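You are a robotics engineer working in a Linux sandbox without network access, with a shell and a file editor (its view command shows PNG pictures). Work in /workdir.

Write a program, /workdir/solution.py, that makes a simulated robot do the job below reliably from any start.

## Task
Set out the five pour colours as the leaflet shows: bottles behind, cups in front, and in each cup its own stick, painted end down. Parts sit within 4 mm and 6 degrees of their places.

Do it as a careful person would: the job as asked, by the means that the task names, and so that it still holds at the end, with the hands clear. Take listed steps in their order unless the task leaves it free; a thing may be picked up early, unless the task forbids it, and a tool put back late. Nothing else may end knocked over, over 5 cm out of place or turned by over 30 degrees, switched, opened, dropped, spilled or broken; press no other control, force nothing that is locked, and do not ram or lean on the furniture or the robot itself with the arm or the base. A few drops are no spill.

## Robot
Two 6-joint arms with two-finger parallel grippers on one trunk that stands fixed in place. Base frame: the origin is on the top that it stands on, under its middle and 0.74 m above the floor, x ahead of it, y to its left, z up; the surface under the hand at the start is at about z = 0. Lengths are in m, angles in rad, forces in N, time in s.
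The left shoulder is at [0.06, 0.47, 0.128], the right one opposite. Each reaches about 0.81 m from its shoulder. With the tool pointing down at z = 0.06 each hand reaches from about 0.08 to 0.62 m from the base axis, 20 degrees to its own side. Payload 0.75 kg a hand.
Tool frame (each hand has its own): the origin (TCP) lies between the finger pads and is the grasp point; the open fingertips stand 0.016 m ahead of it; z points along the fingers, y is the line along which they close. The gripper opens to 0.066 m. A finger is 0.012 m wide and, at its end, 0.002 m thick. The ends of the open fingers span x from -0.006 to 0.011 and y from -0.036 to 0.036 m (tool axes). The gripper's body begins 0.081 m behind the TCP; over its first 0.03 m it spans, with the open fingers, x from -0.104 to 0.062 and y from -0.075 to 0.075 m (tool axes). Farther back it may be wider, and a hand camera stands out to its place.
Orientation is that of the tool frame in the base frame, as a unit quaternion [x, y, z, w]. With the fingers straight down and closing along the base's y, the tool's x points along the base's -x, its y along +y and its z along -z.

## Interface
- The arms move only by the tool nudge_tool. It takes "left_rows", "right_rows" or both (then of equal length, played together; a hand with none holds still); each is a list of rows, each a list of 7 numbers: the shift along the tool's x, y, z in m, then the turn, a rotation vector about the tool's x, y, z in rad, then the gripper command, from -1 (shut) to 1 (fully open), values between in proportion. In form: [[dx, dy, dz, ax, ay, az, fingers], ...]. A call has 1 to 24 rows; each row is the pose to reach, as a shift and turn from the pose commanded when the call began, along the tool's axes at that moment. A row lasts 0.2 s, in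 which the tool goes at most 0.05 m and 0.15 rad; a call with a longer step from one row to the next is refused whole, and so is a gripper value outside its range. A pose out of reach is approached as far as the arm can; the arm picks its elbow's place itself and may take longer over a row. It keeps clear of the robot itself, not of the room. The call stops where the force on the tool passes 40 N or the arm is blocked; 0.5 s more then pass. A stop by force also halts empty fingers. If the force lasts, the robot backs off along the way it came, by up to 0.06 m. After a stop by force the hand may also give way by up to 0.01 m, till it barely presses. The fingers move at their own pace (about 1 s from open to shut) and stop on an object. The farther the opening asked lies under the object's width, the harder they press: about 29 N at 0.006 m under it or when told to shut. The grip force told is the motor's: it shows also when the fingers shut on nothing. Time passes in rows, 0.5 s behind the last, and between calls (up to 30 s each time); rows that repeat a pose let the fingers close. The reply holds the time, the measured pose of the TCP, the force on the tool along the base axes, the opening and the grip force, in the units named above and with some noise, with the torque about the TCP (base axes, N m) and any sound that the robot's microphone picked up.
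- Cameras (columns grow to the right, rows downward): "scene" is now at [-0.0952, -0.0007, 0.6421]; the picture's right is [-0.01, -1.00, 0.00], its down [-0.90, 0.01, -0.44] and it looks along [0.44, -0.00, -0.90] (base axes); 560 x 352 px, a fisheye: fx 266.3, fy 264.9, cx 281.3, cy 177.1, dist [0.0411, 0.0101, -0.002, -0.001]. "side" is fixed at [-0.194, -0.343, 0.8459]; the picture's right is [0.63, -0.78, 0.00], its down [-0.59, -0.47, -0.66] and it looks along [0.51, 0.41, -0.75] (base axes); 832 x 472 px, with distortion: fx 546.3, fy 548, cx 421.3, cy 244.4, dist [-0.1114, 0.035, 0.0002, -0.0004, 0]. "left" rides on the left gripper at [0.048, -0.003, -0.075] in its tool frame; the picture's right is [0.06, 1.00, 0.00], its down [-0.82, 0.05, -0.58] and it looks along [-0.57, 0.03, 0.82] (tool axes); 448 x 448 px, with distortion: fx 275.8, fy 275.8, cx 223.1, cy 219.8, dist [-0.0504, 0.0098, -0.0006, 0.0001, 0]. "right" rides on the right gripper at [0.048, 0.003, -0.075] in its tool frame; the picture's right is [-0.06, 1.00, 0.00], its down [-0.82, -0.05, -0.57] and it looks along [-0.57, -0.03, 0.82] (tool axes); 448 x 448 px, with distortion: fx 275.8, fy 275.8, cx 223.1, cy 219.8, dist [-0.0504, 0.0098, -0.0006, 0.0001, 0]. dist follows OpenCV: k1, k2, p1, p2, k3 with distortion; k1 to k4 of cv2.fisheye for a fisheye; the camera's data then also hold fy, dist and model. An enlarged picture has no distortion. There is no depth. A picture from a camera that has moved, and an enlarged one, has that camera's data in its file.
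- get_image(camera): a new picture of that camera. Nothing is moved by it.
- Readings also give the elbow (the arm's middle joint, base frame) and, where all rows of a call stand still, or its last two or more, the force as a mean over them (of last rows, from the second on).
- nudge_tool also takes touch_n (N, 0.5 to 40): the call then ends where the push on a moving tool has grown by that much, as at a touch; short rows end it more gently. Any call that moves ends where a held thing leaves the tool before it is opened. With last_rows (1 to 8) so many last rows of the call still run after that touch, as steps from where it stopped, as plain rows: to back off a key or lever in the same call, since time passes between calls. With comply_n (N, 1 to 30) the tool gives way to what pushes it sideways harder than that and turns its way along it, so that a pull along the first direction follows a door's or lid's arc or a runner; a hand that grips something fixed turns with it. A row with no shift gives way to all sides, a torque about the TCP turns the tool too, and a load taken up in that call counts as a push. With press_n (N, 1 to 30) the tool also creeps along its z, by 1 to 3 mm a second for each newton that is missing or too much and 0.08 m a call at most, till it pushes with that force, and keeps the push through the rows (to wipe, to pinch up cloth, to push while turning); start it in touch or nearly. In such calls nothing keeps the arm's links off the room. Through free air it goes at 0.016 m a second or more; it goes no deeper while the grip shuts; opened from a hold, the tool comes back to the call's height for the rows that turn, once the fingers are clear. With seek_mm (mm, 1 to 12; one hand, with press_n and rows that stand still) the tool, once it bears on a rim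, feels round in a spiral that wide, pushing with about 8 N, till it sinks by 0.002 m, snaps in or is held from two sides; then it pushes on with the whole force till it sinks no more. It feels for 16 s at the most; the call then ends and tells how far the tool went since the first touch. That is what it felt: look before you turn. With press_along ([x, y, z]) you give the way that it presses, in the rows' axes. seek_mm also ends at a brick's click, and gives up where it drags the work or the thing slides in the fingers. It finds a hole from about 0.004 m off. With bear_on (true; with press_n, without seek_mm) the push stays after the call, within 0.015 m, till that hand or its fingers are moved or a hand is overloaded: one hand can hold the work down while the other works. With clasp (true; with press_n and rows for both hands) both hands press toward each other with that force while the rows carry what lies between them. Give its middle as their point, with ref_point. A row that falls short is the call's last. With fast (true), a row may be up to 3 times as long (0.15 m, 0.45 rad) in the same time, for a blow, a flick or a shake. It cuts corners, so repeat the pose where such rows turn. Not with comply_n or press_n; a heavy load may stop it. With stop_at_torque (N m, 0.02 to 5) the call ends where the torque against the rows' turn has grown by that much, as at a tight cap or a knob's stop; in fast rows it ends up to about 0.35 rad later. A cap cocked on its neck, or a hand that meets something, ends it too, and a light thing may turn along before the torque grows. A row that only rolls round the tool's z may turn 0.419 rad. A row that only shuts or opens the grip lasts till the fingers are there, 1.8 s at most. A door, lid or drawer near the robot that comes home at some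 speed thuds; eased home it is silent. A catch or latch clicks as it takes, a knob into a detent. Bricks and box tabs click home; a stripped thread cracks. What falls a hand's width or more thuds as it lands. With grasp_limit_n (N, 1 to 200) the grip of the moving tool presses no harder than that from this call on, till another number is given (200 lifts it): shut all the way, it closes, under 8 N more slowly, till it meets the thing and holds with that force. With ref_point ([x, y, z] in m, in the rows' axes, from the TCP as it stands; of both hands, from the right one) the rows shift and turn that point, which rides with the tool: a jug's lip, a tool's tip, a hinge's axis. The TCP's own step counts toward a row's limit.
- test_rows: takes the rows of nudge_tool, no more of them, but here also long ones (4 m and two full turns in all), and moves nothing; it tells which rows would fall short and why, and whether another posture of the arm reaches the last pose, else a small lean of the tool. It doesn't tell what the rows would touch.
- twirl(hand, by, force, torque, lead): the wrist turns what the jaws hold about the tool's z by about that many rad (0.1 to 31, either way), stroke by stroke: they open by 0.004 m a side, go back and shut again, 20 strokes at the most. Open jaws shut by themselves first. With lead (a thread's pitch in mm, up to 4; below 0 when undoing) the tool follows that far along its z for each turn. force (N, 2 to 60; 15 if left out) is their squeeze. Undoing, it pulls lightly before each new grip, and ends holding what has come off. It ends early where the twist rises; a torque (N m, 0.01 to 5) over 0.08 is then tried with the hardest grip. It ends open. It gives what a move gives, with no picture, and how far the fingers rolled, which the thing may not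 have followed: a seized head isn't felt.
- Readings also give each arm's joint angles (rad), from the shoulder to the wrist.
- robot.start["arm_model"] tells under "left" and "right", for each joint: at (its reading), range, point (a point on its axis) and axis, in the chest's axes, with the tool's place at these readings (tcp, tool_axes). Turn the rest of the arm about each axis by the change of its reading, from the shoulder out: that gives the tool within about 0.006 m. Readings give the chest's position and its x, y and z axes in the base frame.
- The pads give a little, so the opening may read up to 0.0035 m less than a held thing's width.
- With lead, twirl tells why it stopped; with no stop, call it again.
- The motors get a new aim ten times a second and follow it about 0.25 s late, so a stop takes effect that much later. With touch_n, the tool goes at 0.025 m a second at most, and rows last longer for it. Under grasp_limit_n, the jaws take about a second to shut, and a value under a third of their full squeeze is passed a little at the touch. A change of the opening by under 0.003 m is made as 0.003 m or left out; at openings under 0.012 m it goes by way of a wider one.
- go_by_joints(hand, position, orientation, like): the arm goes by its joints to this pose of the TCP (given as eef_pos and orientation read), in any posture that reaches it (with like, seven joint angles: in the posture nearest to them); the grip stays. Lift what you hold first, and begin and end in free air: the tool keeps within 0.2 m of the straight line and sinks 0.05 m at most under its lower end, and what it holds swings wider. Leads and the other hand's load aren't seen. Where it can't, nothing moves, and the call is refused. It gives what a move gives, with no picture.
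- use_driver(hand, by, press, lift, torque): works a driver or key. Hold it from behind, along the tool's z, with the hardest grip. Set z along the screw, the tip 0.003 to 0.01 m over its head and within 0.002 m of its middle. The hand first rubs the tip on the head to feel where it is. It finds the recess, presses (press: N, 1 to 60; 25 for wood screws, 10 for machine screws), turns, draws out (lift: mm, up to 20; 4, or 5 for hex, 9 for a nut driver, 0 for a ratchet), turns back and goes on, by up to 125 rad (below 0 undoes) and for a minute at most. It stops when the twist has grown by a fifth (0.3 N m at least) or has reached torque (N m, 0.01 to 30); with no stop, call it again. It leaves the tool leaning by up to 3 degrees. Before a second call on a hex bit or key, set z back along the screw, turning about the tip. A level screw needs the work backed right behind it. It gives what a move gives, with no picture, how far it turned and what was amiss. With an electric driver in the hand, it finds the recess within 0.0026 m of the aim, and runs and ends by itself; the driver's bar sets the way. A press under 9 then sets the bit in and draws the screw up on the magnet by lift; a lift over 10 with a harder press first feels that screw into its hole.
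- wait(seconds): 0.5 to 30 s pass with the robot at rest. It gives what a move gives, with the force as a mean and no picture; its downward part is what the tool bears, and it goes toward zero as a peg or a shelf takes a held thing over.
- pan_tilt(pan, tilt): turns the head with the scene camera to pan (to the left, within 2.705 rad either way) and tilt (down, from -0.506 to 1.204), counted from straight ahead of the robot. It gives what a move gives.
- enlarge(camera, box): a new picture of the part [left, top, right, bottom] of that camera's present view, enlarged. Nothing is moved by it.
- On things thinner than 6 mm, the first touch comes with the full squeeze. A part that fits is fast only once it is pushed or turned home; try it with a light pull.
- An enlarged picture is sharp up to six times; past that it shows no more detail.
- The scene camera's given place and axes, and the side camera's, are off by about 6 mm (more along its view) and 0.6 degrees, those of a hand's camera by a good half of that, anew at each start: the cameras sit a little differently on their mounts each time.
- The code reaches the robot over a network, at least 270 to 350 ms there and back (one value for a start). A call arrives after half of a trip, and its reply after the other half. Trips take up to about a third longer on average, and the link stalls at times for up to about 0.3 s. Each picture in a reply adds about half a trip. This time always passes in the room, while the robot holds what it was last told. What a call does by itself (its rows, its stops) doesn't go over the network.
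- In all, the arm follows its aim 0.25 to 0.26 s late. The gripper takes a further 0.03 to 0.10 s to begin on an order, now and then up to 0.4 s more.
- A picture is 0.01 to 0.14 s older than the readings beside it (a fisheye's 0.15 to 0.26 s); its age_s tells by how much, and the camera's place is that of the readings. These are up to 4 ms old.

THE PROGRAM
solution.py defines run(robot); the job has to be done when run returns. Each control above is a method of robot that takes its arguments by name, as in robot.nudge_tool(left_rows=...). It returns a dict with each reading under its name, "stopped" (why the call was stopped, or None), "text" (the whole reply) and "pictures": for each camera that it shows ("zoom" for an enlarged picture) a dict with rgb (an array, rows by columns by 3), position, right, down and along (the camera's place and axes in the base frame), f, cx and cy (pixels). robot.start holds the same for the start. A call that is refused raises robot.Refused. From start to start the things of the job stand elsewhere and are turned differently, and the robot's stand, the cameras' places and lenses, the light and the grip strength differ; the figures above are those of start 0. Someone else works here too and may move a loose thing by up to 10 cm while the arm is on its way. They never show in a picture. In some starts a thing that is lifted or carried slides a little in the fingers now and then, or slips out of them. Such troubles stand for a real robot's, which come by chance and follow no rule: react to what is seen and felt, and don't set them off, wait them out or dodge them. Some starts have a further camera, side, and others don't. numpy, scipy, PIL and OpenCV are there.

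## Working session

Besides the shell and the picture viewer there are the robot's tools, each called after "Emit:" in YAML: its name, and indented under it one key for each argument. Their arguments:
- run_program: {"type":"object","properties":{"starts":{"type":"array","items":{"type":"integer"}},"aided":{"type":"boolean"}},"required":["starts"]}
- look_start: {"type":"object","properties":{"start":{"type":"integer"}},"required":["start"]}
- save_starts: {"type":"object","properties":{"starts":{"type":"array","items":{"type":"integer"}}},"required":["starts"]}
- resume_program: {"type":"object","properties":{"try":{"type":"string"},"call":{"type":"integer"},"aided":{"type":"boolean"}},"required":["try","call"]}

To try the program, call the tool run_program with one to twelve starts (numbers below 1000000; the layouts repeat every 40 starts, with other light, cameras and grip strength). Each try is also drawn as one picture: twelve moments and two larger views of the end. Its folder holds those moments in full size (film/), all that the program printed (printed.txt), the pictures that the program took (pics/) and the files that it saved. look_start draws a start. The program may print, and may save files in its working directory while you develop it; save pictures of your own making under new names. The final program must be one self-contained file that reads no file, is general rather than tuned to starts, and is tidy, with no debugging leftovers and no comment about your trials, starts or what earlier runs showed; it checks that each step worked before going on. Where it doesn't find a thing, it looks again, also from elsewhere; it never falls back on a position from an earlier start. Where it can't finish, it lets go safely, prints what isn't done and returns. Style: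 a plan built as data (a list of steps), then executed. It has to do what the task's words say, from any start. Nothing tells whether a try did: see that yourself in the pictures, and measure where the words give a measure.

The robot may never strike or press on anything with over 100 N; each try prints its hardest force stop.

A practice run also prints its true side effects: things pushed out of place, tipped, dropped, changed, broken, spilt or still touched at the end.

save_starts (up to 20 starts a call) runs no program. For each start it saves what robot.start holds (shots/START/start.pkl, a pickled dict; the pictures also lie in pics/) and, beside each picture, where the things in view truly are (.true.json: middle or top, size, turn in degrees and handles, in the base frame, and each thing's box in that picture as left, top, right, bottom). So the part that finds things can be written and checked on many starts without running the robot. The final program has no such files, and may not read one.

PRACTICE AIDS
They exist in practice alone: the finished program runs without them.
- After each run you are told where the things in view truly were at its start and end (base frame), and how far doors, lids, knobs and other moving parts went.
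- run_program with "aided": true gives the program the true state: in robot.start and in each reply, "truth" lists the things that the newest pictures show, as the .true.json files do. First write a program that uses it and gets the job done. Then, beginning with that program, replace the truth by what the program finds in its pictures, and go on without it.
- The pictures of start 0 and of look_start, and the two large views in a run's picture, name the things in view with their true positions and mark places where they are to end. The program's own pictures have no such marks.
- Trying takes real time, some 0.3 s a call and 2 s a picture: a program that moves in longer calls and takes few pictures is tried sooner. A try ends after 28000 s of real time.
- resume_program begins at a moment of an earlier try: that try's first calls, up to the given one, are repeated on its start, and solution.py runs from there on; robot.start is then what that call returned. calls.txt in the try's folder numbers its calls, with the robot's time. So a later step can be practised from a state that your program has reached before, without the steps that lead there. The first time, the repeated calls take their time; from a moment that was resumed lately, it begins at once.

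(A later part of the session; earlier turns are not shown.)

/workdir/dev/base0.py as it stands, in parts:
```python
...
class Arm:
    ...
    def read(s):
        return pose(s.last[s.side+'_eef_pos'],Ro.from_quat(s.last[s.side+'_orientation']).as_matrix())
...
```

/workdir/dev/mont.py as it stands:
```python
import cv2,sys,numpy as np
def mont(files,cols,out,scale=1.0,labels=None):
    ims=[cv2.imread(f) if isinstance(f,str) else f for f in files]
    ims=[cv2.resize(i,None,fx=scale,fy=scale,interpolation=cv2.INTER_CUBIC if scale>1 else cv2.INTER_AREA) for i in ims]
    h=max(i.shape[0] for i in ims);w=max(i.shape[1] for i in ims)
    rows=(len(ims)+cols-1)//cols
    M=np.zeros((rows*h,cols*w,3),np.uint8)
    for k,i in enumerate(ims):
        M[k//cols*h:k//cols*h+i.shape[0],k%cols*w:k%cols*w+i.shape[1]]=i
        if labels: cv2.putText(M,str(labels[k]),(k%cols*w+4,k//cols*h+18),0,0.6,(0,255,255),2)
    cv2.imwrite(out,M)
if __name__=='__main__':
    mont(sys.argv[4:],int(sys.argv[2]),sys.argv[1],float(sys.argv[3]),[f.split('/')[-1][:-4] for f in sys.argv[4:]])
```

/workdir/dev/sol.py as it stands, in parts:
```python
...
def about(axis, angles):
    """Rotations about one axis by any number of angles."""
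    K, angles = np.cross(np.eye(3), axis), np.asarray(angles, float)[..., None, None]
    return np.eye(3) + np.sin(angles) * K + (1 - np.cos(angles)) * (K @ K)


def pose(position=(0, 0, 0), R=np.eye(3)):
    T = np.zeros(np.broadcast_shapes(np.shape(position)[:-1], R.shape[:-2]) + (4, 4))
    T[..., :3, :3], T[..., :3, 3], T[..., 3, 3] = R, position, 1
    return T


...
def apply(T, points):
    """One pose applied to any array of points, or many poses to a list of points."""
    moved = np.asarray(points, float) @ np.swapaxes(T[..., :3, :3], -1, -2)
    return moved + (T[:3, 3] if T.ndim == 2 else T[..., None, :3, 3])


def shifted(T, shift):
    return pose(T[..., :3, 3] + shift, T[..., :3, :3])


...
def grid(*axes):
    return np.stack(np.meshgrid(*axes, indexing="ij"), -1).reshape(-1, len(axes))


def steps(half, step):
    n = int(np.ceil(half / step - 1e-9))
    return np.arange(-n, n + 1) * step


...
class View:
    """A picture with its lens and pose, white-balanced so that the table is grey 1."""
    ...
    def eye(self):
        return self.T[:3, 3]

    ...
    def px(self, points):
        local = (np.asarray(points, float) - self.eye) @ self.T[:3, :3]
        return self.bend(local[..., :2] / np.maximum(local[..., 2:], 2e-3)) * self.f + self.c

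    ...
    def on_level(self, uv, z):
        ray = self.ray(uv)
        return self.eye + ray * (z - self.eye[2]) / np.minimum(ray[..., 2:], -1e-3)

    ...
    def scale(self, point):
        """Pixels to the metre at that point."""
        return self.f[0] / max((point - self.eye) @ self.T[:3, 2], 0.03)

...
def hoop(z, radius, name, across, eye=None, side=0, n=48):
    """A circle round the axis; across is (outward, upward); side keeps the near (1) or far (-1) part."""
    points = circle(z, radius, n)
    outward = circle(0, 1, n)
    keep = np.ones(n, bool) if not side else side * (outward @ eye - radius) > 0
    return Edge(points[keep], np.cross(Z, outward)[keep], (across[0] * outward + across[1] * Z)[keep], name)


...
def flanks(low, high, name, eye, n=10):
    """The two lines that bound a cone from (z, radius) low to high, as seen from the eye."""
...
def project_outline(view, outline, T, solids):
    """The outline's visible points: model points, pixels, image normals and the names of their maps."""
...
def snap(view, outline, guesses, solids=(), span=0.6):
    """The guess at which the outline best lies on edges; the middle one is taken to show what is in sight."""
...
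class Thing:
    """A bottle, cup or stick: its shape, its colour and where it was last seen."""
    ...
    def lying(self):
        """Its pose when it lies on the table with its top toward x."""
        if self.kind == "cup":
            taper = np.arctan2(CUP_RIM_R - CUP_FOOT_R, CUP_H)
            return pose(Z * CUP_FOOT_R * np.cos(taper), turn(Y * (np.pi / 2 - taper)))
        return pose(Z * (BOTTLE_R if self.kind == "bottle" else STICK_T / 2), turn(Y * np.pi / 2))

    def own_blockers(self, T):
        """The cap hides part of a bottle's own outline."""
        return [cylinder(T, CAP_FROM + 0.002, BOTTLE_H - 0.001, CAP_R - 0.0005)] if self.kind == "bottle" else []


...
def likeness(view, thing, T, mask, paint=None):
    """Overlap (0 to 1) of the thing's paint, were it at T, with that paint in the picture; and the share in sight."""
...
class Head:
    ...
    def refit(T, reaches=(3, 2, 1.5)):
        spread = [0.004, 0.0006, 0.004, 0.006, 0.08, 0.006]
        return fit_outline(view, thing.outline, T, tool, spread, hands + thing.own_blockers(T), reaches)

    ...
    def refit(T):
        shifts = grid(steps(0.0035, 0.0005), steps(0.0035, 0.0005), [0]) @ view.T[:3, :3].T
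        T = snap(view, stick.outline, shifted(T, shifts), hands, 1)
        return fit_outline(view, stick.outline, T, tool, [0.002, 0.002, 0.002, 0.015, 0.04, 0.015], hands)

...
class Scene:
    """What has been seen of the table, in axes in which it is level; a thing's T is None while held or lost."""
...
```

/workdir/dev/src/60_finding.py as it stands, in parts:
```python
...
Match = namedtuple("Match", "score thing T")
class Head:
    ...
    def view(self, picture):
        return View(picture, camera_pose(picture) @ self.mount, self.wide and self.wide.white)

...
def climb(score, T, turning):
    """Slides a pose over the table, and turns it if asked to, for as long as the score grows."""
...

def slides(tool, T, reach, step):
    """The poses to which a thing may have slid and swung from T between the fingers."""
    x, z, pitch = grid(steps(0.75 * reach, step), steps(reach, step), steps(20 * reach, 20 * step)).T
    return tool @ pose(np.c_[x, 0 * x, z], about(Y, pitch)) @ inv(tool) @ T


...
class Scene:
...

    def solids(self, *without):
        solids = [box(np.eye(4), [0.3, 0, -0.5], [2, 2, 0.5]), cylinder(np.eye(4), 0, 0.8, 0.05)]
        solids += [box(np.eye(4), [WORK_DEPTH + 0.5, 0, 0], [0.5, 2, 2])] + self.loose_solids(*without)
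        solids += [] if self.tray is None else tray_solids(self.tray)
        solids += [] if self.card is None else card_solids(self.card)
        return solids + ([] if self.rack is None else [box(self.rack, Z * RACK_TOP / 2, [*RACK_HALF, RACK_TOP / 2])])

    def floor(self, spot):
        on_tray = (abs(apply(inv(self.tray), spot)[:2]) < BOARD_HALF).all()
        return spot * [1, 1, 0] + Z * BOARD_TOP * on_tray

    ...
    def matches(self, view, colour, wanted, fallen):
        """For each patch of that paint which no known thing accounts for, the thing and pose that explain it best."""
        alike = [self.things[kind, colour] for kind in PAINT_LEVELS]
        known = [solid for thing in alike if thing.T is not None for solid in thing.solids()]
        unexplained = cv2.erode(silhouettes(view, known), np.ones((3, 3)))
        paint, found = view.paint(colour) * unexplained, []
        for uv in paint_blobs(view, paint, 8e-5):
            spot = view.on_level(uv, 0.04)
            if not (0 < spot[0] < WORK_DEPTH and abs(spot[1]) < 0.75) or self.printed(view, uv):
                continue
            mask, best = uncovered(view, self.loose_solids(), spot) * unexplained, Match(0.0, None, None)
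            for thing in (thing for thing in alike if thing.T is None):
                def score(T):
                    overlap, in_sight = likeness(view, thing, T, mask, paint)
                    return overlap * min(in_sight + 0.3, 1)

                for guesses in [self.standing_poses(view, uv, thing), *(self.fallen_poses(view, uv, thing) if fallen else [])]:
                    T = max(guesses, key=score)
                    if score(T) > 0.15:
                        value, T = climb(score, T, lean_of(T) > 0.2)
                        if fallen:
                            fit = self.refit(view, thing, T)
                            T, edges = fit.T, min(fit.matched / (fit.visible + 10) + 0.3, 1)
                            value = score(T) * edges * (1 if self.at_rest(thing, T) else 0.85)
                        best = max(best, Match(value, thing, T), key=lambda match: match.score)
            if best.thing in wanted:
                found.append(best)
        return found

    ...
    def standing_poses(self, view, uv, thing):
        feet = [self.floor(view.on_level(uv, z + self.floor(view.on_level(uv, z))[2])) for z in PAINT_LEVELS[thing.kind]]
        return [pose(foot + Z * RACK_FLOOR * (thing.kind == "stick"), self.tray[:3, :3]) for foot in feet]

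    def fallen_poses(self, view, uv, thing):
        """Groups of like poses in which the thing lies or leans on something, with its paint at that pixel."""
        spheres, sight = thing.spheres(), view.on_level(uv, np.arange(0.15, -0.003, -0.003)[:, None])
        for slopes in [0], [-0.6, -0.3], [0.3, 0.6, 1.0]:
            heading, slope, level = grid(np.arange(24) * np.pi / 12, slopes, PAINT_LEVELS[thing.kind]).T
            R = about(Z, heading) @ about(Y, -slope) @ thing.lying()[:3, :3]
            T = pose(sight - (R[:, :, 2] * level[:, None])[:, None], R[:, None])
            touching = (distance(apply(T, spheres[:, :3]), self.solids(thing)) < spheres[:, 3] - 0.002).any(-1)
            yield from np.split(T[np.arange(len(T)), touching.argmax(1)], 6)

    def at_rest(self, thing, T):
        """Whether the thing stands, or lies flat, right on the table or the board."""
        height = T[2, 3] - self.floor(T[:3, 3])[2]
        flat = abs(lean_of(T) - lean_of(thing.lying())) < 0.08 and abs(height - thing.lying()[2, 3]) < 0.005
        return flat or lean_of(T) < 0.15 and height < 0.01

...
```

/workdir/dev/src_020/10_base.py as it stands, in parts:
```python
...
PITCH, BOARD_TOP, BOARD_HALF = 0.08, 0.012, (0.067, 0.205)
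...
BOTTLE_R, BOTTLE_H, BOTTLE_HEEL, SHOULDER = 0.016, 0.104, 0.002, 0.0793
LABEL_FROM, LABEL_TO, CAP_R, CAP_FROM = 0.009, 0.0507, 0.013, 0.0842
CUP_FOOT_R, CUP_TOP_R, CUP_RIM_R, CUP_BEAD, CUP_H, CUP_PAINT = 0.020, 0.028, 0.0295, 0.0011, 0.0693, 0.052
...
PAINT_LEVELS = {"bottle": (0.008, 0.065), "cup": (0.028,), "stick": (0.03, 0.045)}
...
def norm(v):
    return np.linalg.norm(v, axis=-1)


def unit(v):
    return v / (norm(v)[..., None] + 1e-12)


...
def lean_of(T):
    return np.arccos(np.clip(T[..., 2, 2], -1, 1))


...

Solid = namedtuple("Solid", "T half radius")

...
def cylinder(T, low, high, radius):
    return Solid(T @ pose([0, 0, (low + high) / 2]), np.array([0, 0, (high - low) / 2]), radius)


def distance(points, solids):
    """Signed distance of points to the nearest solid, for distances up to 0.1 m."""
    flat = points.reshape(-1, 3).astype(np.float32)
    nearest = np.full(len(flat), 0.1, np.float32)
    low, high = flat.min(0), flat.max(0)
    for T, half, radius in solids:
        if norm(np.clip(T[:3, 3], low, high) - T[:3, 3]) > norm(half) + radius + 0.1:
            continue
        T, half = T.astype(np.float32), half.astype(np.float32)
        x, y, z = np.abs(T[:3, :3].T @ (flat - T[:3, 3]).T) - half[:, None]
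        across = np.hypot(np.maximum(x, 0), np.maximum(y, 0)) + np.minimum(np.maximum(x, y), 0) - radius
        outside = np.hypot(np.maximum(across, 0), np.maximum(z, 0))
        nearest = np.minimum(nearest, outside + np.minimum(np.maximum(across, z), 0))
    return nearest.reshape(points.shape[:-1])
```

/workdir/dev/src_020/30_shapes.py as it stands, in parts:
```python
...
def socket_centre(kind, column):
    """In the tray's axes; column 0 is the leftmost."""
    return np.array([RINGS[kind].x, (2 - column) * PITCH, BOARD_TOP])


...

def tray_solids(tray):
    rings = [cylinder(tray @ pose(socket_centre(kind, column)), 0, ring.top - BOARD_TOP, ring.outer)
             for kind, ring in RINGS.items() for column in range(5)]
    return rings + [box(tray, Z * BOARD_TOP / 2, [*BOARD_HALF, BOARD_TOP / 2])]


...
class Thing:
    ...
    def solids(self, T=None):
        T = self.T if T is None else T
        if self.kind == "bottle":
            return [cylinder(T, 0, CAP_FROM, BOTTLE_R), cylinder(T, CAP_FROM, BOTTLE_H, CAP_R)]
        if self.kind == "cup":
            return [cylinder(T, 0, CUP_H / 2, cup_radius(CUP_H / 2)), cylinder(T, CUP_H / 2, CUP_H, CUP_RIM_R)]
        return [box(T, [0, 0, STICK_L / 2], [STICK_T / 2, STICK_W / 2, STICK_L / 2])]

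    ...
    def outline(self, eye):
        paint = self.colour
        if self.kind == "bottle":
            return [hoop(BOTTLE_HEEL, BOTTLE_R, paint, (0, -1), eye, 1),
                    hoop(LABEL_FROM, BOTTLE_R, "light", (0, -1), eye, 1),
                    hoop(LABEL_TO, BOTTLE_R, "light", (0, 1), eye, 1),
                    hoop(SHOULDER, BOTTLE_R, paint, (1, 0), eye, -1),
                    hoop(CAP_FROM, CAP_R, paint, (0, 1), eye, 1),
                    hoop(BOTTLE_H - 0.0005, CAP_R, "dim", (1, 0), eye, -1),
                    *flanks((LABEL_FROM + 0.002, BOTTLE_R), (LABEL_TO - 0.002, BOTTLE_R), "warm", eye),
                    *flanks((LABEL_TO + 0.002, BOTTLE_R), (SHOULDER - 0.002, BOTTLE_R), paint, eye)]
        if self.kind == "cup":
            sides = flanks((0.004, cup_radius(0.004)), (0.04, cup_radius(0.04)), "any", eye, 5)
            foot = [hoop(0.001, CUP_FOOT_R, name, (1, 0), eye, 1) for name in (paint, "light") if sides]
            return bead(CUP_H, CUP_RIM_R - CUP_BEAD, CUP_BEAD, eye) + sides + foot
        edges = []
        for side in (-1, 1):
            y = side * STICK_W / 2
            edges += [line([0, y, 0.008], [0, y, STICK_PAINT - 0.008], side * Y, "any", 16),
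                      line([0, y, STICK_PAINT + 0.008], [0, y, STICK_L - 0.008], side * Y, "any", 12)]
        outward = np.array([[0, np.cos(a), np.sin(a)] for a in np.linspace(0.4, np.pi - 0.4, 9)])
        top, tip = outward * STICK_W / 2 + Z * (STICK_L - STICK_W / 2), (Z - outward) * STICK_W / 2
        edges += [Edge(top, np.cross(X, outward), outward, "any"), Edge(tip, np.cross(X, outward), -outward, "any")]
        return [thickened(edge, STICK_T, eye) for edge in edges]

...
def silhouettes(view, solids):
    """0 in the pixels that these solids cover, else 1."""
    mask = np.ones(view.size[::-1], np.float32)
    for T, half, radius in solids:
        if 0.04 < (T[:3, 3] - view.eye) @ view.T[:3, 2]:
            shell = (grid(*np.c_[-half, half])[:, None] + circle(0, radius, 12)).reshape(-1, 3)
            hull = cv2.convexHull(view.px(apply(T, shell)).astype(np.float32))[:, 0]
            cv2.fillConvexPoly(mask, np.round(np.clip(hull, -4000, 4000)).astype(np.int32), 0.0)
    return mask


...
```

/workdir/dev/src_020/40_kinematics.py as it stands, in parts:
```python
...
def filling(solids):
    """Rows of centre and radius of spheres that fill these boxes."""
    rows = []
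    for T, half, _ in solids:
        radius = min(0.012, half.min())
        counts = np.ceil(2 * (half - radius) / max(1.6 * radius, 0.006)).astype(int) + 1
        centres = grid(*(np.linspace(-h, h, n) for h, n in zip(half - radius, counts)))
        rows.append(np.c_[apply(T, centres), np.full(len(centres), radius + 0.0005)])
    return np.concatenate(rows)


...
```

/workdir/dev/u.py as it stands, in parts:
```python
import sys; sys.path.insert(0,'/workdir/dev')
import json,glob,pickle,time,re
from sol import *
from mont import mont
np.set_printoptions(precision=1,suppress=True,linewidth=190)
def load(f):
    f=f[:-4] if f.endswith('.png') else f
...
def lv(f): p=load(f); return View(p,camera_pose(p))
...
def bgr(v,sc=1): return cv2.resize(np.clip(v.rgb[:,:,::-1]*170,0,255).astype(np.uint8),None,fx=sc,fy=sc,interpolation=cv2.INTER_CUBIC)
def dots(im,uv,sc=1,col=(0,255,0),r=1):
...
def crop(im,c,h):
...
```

View /workdir/dev/m.png

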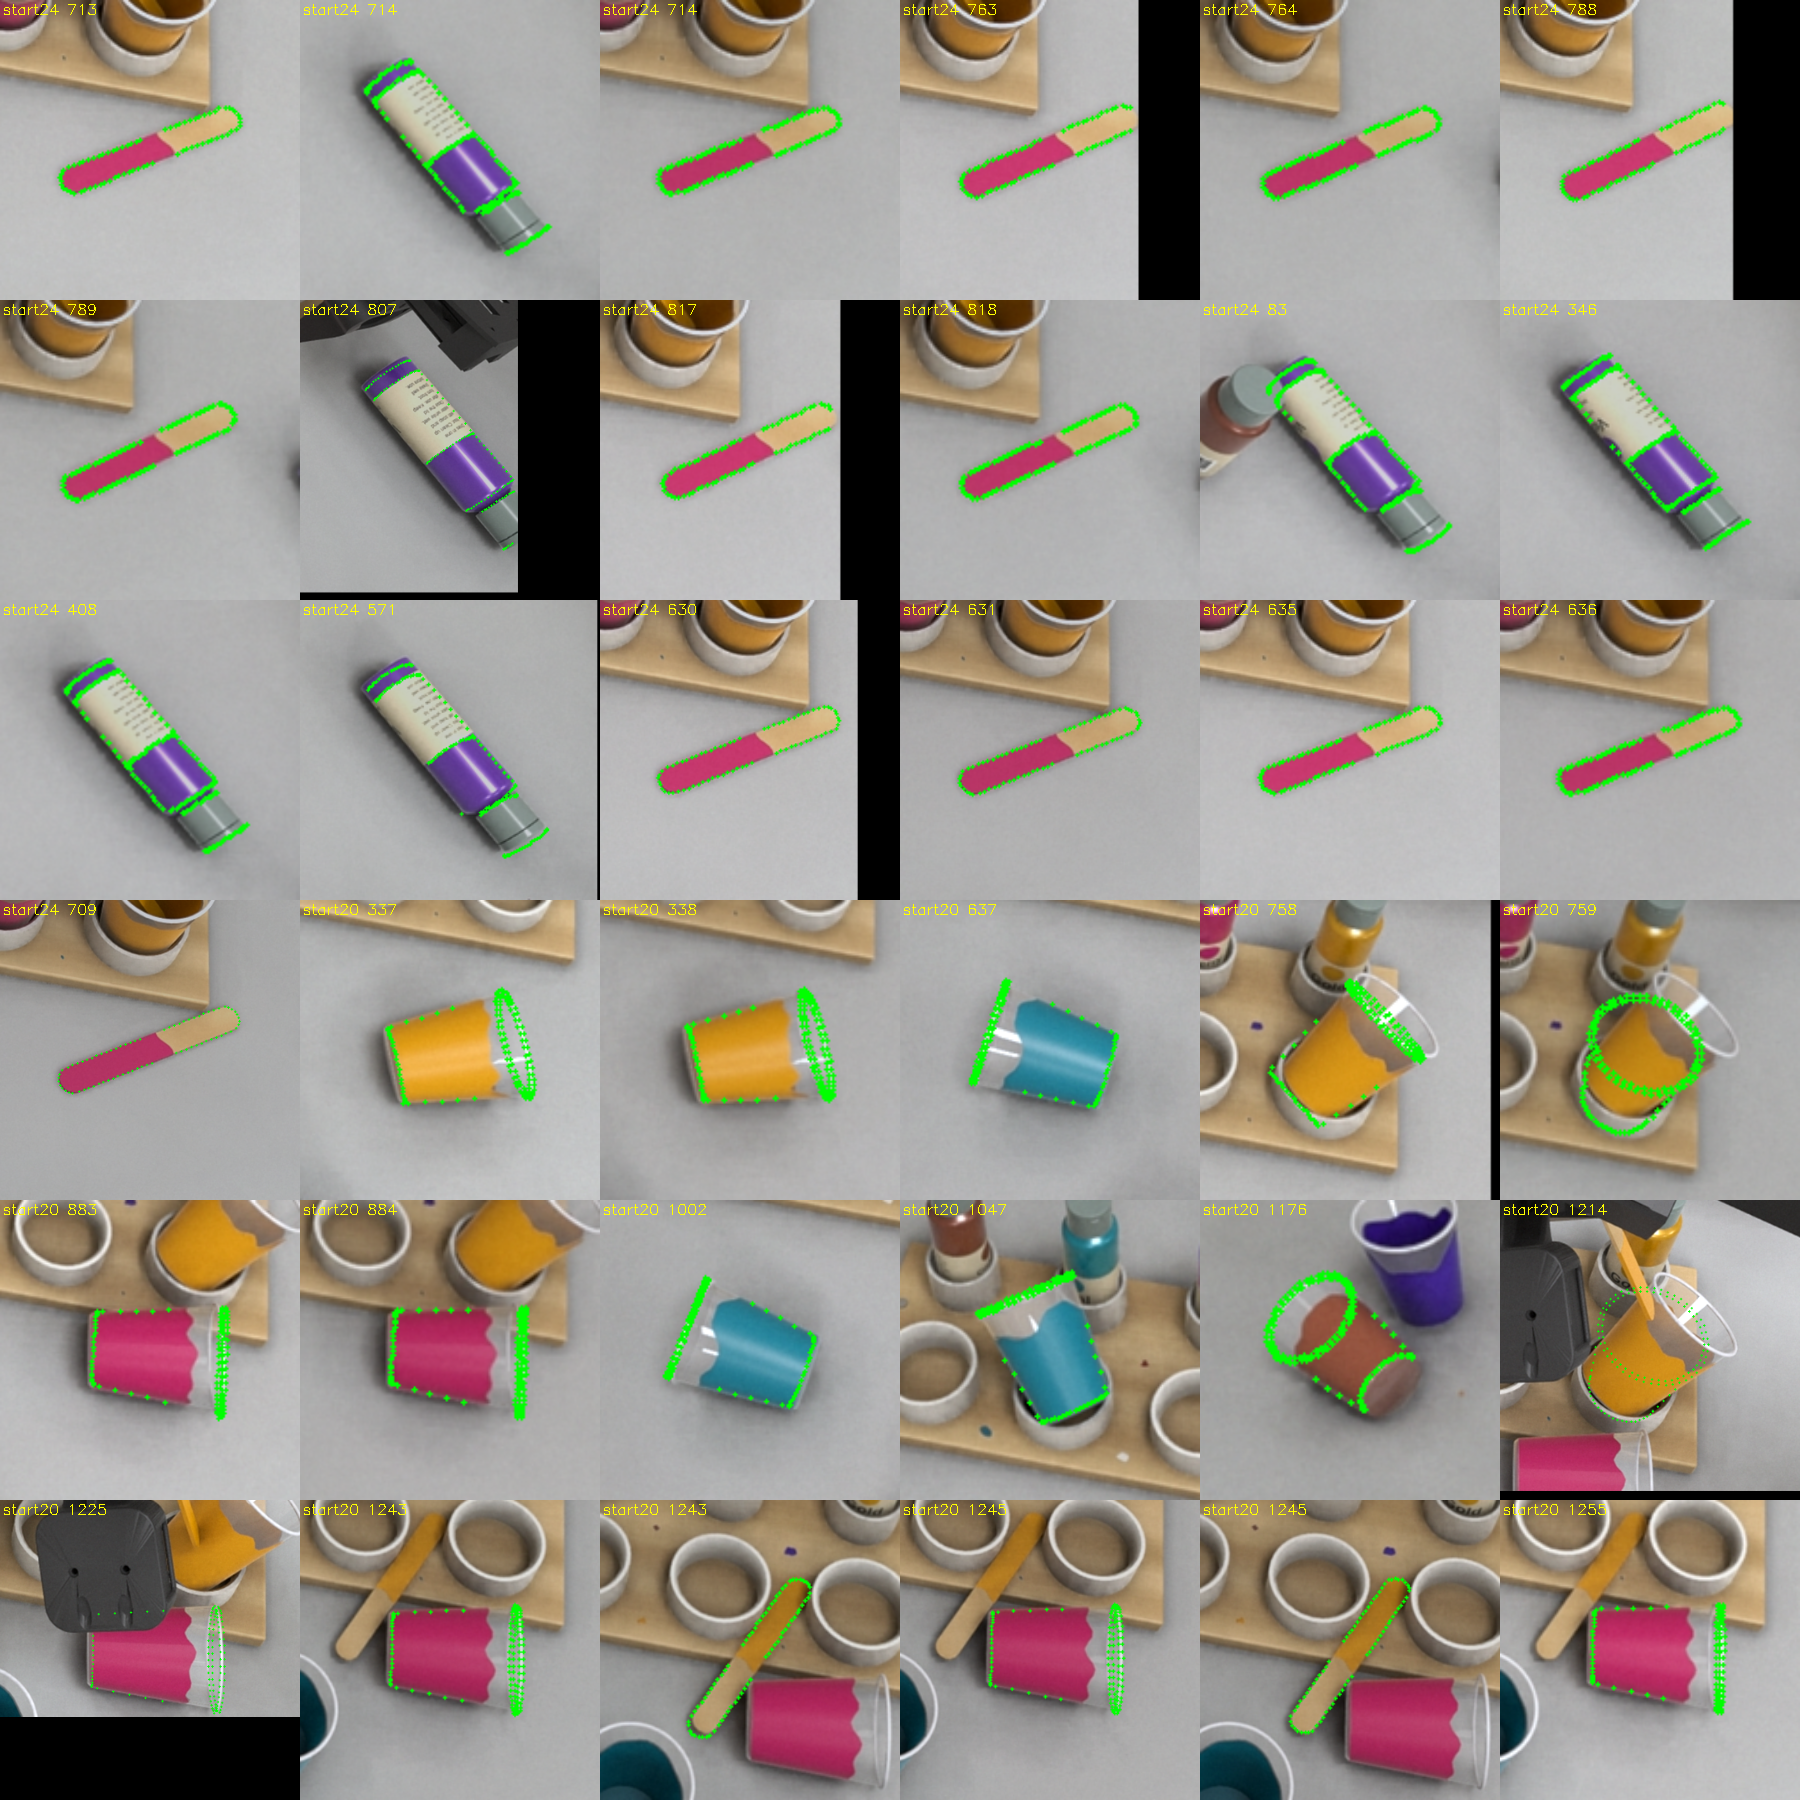

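```bash
cd /workdir/dev; cat > lb.py <<'E'
from u import *
ims=[]
for run,call,k in(('021_start24',807,('bottle','violet')),('015_start5',591,('bottle','copper')),('020_start24',91,('bottle','violet')),('017_start20',1298,('cup','berry')),('017_start20',1176,('cup','copper')),('017_start20',1002,('cup','teal'))):
    R=pickle.load(open(f'/workdir/runs/{run}/rec.pkl','rb')); e=[e for e in R if e['picture'].get('call')==call][0]
    v=View(e['picture'],e['T'],e['white']); t=e['truth'][k]; c=apply(e['C'],t['centre']); th=Thing(*k); sc=Scene(None); sc.tray=e['tray']; h=.052 if k[0]=='bottle' else .035
    G=[pose(c*[1,1,0],about(Z,a))@shifted(th.lying(),-h*X) for a in np.arange(72)*np.pi/36]; m=np.ones(v.size[::-1],np.float32)
    T=max(G,key=lambda T:likeness(v,th,T,m)[0]); f=sc.refit(v,th,snap(v,th.outline,shifted(T,grid(steps(.005,.0005),steps(.005,.0005),[0])))); print(run,k,f.matched,f.visible,(apply(f.T,Z*h)-c)*1e3,likeness(v,th,f.T,m))
    s=3200/v.scale(c)*1.5; im=dots(bgr(v,s),project_outline(v,th.outline,f.T,th.own_blockers(f.T))[1],s); ims.append(crop(im,v.px(c)*s,300))
cv2.imwrite('m.png',np.concatenate([np.concatenate(ims[:3],1),np.concatenate(ims[3:],1)]))
E
python3 lb.py
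```

```text
021_start24 ('bottle', 'violet') 37 118 [-0.3  0.9  1.1] (np.float64(0.7271568024299051), np.float64(0.9998505231689088))
015_start5 ('bottle', 'copper') 47 138 [-2.1  0.2  0.3] (np.float64(0.6314204380957283), np.float64(0.9997484909456741))
020_start24 ('bottle', 'violet') 111 165 [ 3.2  0.8 -0.3] (np.float64(0.8452542800257645), np.float64(0.9997167941093175))
017_start20 ('cup', 'berry') 73 152 [-0.2 -1.7 -1.6] (np.float64(0.8640534924622488), np.float64(0.9999248967330079))
017_start20 ('cup', 'copper') 71 152 [-0.2  1.2  0.3] (np.float64(0.7719112049426292), np.float64(0.9994582881906826))
017_start20 ('cup', 'teal') 68 154 [ 0.5  1.6 -0.8] (np.float64(0.8150815703854544), np.float64(0.9996526571726294))
```

View /workdir/dev/m.png

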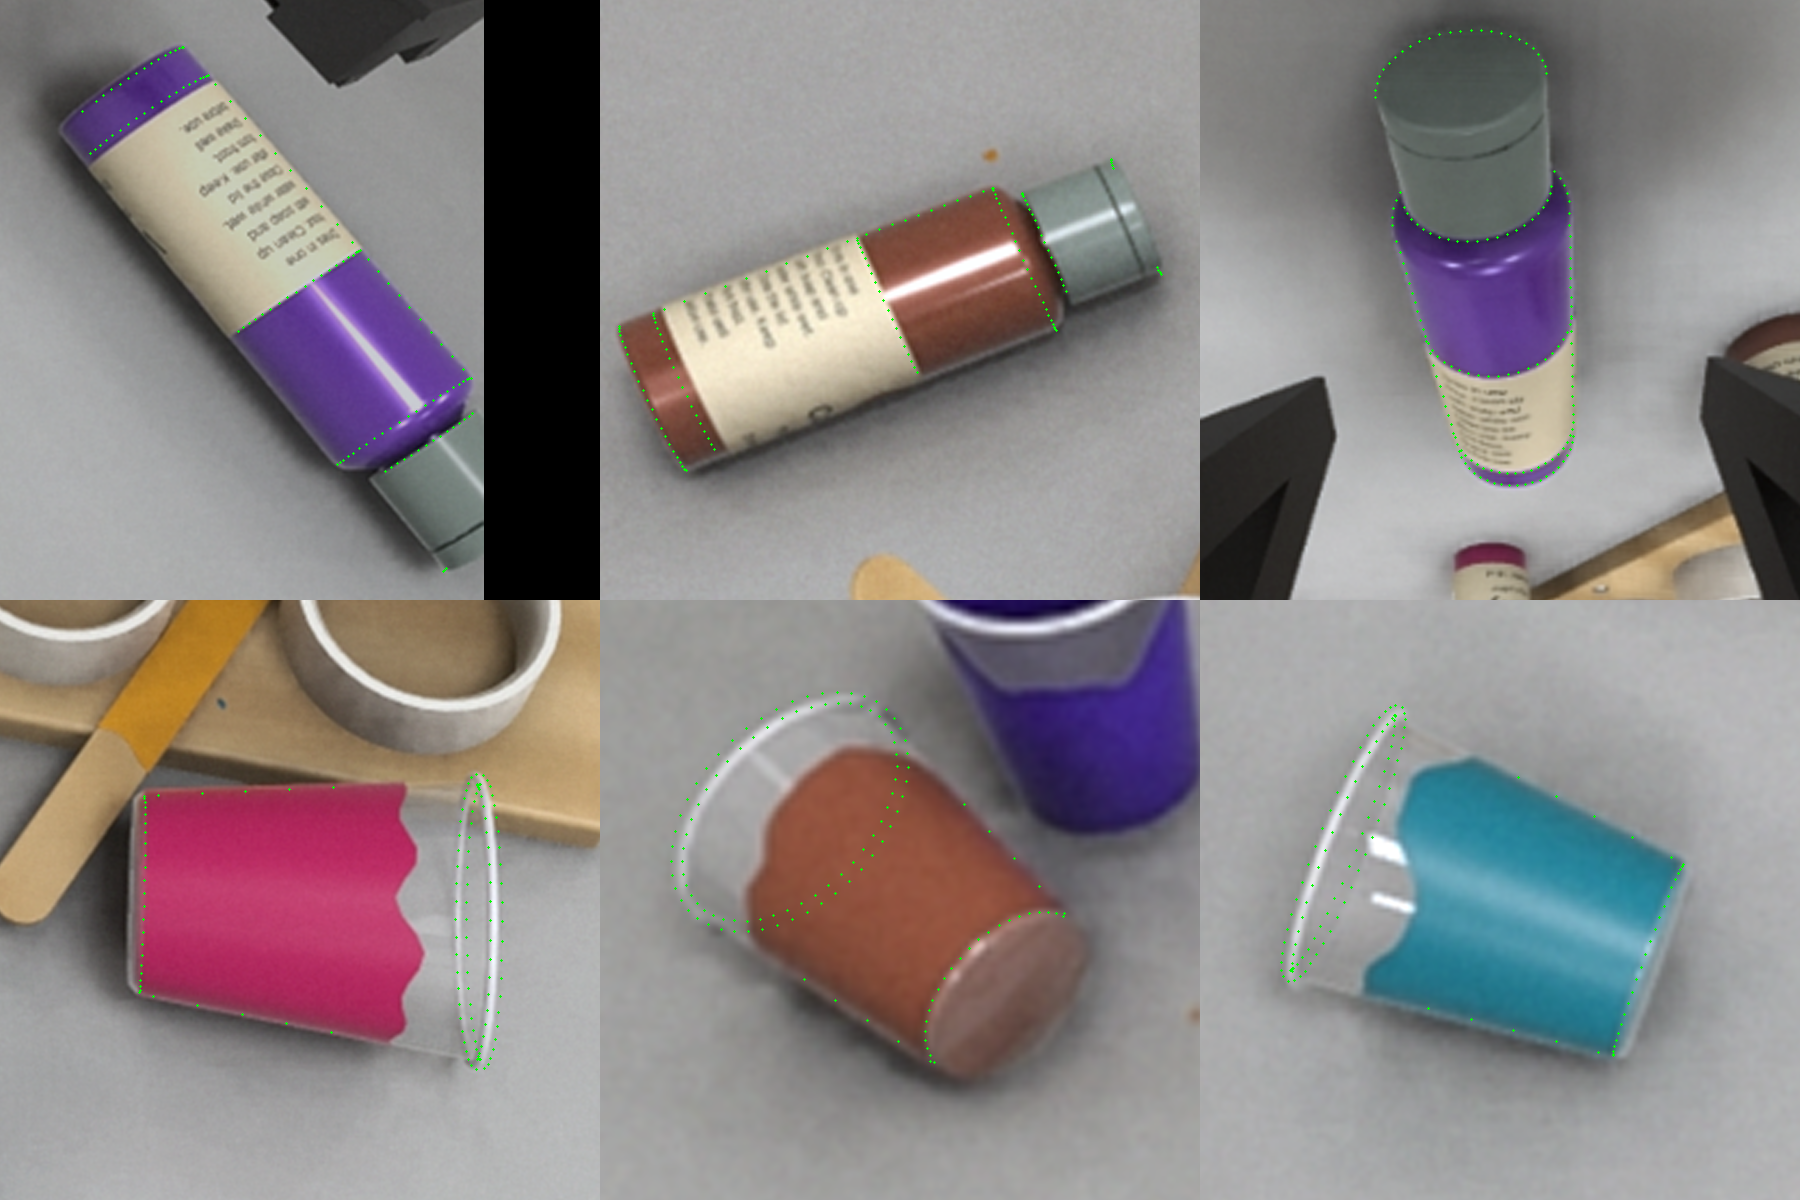

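```bash
cd /workdir/dev; python3 - <<'E'
def rep(a,b):
    global s
    assert s.count(a)==1,a
    s=s.replace(a,b)
p='/workdir/dev/src/10_base.py'; s=open(p).read()
rep('Solid = namedtuple("Solid", "T half radius")','# A box or an upright cylinder in the axes T; a cylinder with a wall is a tube.\nSolid = namedtuple("Solid", "T half radius wall", defaults=[0.0])')
rep("    for T, half, radius in solids:\n        if norm(np.clip","    for T, half, radius, wall in solids:\n        if norm(np.clip")
rep("        outside = np.hypot(np.maximum(across","        across = np.maximum(across, -across - wall) if wall else across\n        outside = np.hypot(np.maximum(across")
rep("= 0.009, 0.0507,","= 0.0105, 0.0507,")
open(p,'w').write(s)
p='/workdir/dev/src/30_shapes.py'; s=open(p).read()
rep("    for T, half, radius in solids:","    for T, half, radius, _ in solids:")
rep(s[s.index('            return [hoop(BOTTLE_HEEL'):s.index('        if self.kind == "cup":\n            sides')],'''            if eye[2] - BOTTLE_H > 0.3 * norm(eye[:2]):
                top = [hoop(SHOULDER, BOTTLE_R, paint, (1, 0), eye, -1),
                       hoop(BOTTLE_H - 0.0005, CAP_R, "dim", (1, 0), eye, -1)]
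            else:
                top = [hoop(BOTTLE_H - 0.0005, CAP_R, "any", (0, 1), eye, 1),
                       *flanks((CAP_FROM + 0.002, CAP_R), (BOTTLE_H - 0.002, CAP_R), "any", eye, 6)]
            return [*top, hoop(BOTTLE_HEEL, BOTTLE_R, paint, (0, -1), eye, 1),
                    hoop(LABEL_FROM, BOTTLE_R, "light", (0, -1), eye, 1),
                    hoop(LABEL_TO, BOTTLE_R, "light", (0, 1), eye, 1),
                    hoop(CAP_FROM, CAP_R, paint, (0, 1), eye, 1),
                    *flanks((LABEL_FROM + 0.002, BOTTLE_R), (LABEL_TO - 0.002, BOTTLE_R), "warm", eye),
                    *flanks((LABEL_TO + 0.002, BOTTLE_R), (SHOULDER - 0.002, BOTTLE_R), paint, eye)]
''')
rep("def tray_solids(tray):\n    rings = [cylinder(tray @ pose(socket_centre(kind, column)), 0, ring.top - BOARD_TOP, ring.outer)\n",
"def tray_solids(tray, hollow=False):\n    rings = [cylinder(tray @ pose(socket_centre(kind, column)), 0, ring.top - BOARD_TOP, ring.outer)\n             ._replace(wall=hollow * (ring.outer - ring.inner))\n")
open(p,'w').write(s)
p='/workdir/dev/src/40_kinematics.py'; s=open(p).read()
rep("for T, half, _ in solids:","for T, half, *_ in solids:")
open(p,'w').write(s)
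p='/workdir/dev/src/60_finding.py'; s=open(p).read()
rep(s[s.index('                for guesses in [self.standing_poses'):s.index('            if best.thing in wanted')],'''                for guesses in [self.standing_poses(view, uv, thing), *(fallen_poses(view, uv, thing) if fallen else [])]:
                    T = max(guesses, key=score)
                    if score(T) > 0.15:
                        value, T = climb(score, T, lean_of(T) > 0.2)
                        if fallen:
                            trust, T = self.bring_to_rest(view, thing, T)
                            value = trust * score(T)
                        best = max(best, Match(value, thing, T), key=lambda match: match.score)
''')
rep(s[s.index('    def fallen_poses'):s.index('    def at_rest')],'''    def bring_to_rest(self, view, thing, T):
        """Moves a fallen thing along the line of sight till it lies on something; tells how likely that pose is."""
        spheres, props = thing.spheres(), self.solids(thing, hollow=True)
        if lean_of(T) > 0.2:
            sight = unit(apply(T, 0.05 * Z) - view.eye)
            way = shifted(T, np.outer(np.arange(-0.12, 0.09, 0.001), sight))
            T = way[(distance(apply(way, spheres[:, :3]), props) < spheres[:, 3] - 0.002).any(1).argmax()]
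        at_rest = self.at_rest(thing, T)
        if at_rest and lean_of(T) > 0.2:
            T = pose(self.floor(T[:3, 3]), about(Z, np.arctan2(T[1, 2], T[0, 2]))) @ thing.lying()
        if not at_rest and (distance(apply(T, spheres[:, :3]), props[1:]) > spheres[:, 3] + 0.008).all():
            return 0.0, T
        fit = self.refit(view, thing, T)
        return min(fit.matched / (fit.visible + 10) + 0.4, 1) * (1 if at_rest else 0.85), fit.T

''')
rep('''def slides(tool''','''def fallen_poses(view, uv, thing):
    """Groups of like poses in which the thing lies or leans with its paint at that pixel."""
    for slopes in [0], [-0.6, -0.3], [0.3, 0.55], [0.8, 1.1]:
        heading, slope, level = grid(np.arange(24) * np.pi / 12, slopes, PAINT_LEVELS[thing.kind]).T
        R = about(Z, heading) @ about(Y, -slope) @ thing.lying()[:3, :3]
        yield from np.split(pose(view.on_level(uv, 0.03) - R[:, :, 2] * level[:, None], R), 6)


def slides(tool''')
rep("def solids(self, *without):","def solids(self, *without, hollow=False):")
rep("else tray_solids(self.tray)\n","else tray_solids(self.tray, hollow)\n")
open(p,'w').write(s)
E
python3 build.py; python3 lb.py; python3 fa.py 020_start24 017_start20 015_start5 | cut -c5-
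```

```text
021_start24 ('bottle', 'violet') 64 104 [-0.1  0.9  0.8] (np.float64(0.7491635388079335), np.float64(0.9998544819557625))
015_start5 ('bottle', 'copper') 85 136 [-2.3 -0.4  0.8] (np.float64(0.6852544816203225), np.float64(0.9997592102094871))
020_start24 ('bottle', 'violet') 107 165 [ 3.2  0.9 -0.1] (np.float64(0.8347102557027152), np.float64(0.9997223764575236))
017_start20 ('cup', 'berry') 73 152 [-0.2 -1.7 -1.6] (np.float64(0.8640534924622488), np.float64(0.9999248967330079))
017_start20 ('cup', 'copper') 71 152 [-0.2  1.2  0.3] (np.float64(0.7719112049426292), np.float64(0.9994582881906826))
017_start20 ('cup', 'teal') 68 154 [ 0.5  1.6 -0.8] (np.float64(0.8150815703854544), np.float64(0.9996526571726294))
start24 83 ('bottle', 'violet') sc 0.9 [0.62, 0.58, 0.12] share 0.80 err [-7.7  9.6 20.4] lean 87/90 1.7s
start24 346 ('bottle', 'violet') sc 0.9 [0.72, 0.71, 0.11] share 0.75 err [0.9 0.5 0.9] lean 90/90 1.5s
start24 408 ('bottle', 'violet') sc 0.9 [0.73, 0.71, 0.11] share 0.79 err [0.6 0.4 0.8] lean 90/90 1.5s
start24 571 ('bottle', 'violet') sc 1.3 [0.75, 0.75] share 0.75 err [-0.2  1.2  1. ] lean 90/90 1.4s
start24 630 ('stick', 'berry') sc 1.3 [0.81, 0.43] share 0.92 err [ 1.1  0.5 -0.4] lean 90/90 1.3s
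start24 631 ('stick', 'berry') sc 1.2 [0.83] share 0.93 err [ 1.   0.6 -0.3] lean 90/90 0.6s
start24 635 ('stick', 'berry') sc 1.0 [0.83, 0.45] share 1.00 err [ 1.1  0.5 -0.6] lean 90/90 1.3s
start24 636 ('stick', 'berry') sc 0.8 [0.83, 0.37] share 1.00 err [ 1.2  0.6 -0.7] lean 90/90 1.3s
start24 709 ('stick', 'berry') sc 2.1 [0.82] share 0.84 err [0.8 0.5 0. ] lean 90/90 0.6s
start20 337 ('cup', 'gold') sc 1.0 [0.63] share 0.45 err [-1.3 -1.6  0. ] lean 83/84 0.5s
start20 338 ('cup', 'gold') sc 0.9 [0.64] share 0.51 err [-0.4 -2.2  0. ] lean 81/84 0.5s
start20 637 ('cup', 'teal') sc 1.0 [0.77] share 0.60 err [-0.4  2.5  1.6] lean 79/84 0.5s
start20 758 ('cup', 'gold') sc 1.0 [0.47] share 0.31 err [-12.4   9.2  -3.2] lean 0/39 0.9s
start20 759 ('cup', 'gold') sc 0.8 [0.52] share 0.30 err [-17.1   7.5   8.2] lean 32/39 1.0s
start20 883 ('cup', 'berry') sc 1.0 [0.7] share 0.46 err [-2.4 -2.5  3.1] lean 80/84 0.6s
start20 884 ('cup', 'berry') sc 0.8 [0.72] share 0.55 err [-2.1 -2.5  2.5] lean 80/84 0.6s
start20 1002 ('cup', 'teal') sc 1.0 [0.66] share 0.53 err [-0.6  2.6  3.4] lean 79/84 0.4s
start20 1047 ('cup', 'teal') sc 0.9 [0.58] share 0.47 err [ 0.6  2.2 -1.1] lean 56/60 0.9s
start20 1176 ('cup', 'copper') sc 0.8 [0.65] share 0.49 err [0.  1.3 0.2] lean 84/84 0.5s
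start20 1214 ('cup', 'gold') sc 2.1 [0.45] share 0.25 err [-17.3   8.3   8. ] lean 34/39 1.9s
start20 1225 ('cup', 'berry') sc 2.2 [0.7] share 0.50 err [-4.1 -1.   6.2] lean 84/84 0.7s
start20 1243 ('cup', 'berry') sc 1.2 [0.81] share 0.50 err [-0.1 -1.4  0.5] lean 82/84 0.6s
start20 1243 ('stick', 'gold') sc 1.2 [0.71] share 0.89 err [-14.8   2.9  25.2] lean 88/90 0.9s
start20 1245 ('cup', 'berry') sc 1.4 [0.8] share 0.61 err [-0.  -1.3  0.2] lean 82/84 0.6s
start20 1245 ('stick', 'gold') sc 1.3 [0.71] share 0.76 err [-13.7   3.1  21.3] lean 137/90 0.9s
start20 1255 ('cup', 'berry') sc 1.0 [0.77] share 0.53 err [-0.4 -1.7  2.3] lean 80/84 0.7s
start20 1255 ('stick', 'gold') sc 1.0 [0.81] share 0.88 err [-0.8 -0.6  0.4] lean 89/90 1.7s
start20 1256 ('cup', 'berry') sc 0.8 [0.79] share 0.55 err [ 0.4 -1.5  1.3] lean 81/84 0.7s
start20 1256 ('cup', 'gold') NONE [ 0.2 -0.8 -0.7]
start20 1256 ('stick', 'gold') sc 0.8 [0.69] share 0.84 err [-10.7   1.6  21.1] lean 85/90 1.6s
start20 1260 ('cup', 'copper') sc 0.7 [0.64] share 0.49 err [0.2 4.8 0.6] lean 83/84 0.5s
start20 1260 ('stick', 'gold') sc 0.9 [0.82] share 0.91 err [-0.6  3.1  0.2] lean 89/90 1.7s
start20 1261 ('cup', 'berry') sc 0.4 [0.73] share 0.60 err [-0.4  0.5  1.7] lean 81/84 0.7s
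start20 1261 ('cup', 'gold') NONE [ 0.2 -0.8 -0.7]
start20 1261 ('stick', 'gold') sc 0.4 [0.75] share 0.86 err [1.2 3.2 0.2] lean 90/90 1.7s
start20 1264 ('cup', 'copper') sc 0.6 [0.68] share 0.51 err [-1.9 -2.3  0.4] lean 83/84 0.5s
start20 1265 ('cup', 'berry') sc 0.9 [0.82] share 0.59 err [-2.8 -6.1  2. ] lean 80/84 0.6s
start20 1298 ('cup', 'berry') sc 2.2 [0.64] share 0.48 err [-2.4  0.4  3.9] lean 69/84 0.7s
start20 1298 ('stick', 'gold') sc 2.1 [0.73] share 0.82 err [-10.8   1.9  16.4] lean 91/90 1.7s
start20 1670 ('cup', 'copper') sc 0.5 [0.68] share 0.55 err [-1.7 -2.4  0.4] lean 83/84 0.4s
start20 2144 ('cup', 'copper') sc 1.0 [0.62] share 0.39 err [-0.9  1.2  1.3] lean 83/84 0.4s
start20 2203 ('stick', 'gold') sc 2.2 [0.83] share 0.82 err [-0.9 -0.5  0.2] lean 90/90 1.7s
start5 255 ('bottle', 'copper') sc 0.8 [0.28] share 0.74 err [-6.  -4.1  9.2] lean 90/90 0.9s
start5 426 ('bottle', 'copper') sc 1.4 [0.67, 0.67] share 0.67 err [-2.5 -0.4  0.6] lean 90/90 1.2s
start5 450 ('bottle', 'copper') sc 1.8 [0.18] share 0.39 err [-5.7 -4.4  0.5] lean 90/90 0.4s
start5 578 ('bottle', 'copper') sc 1.6 [0.5] share 0.60 err [-0.6  0.9  0.1] lean 90/90 3.8s
start5 591 ('bottle', 'copper') sc 1.7 [0.71, 0.69] share 0.65 err [-2.3 -0.4  0.8] lean 90/90 1.3s
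```

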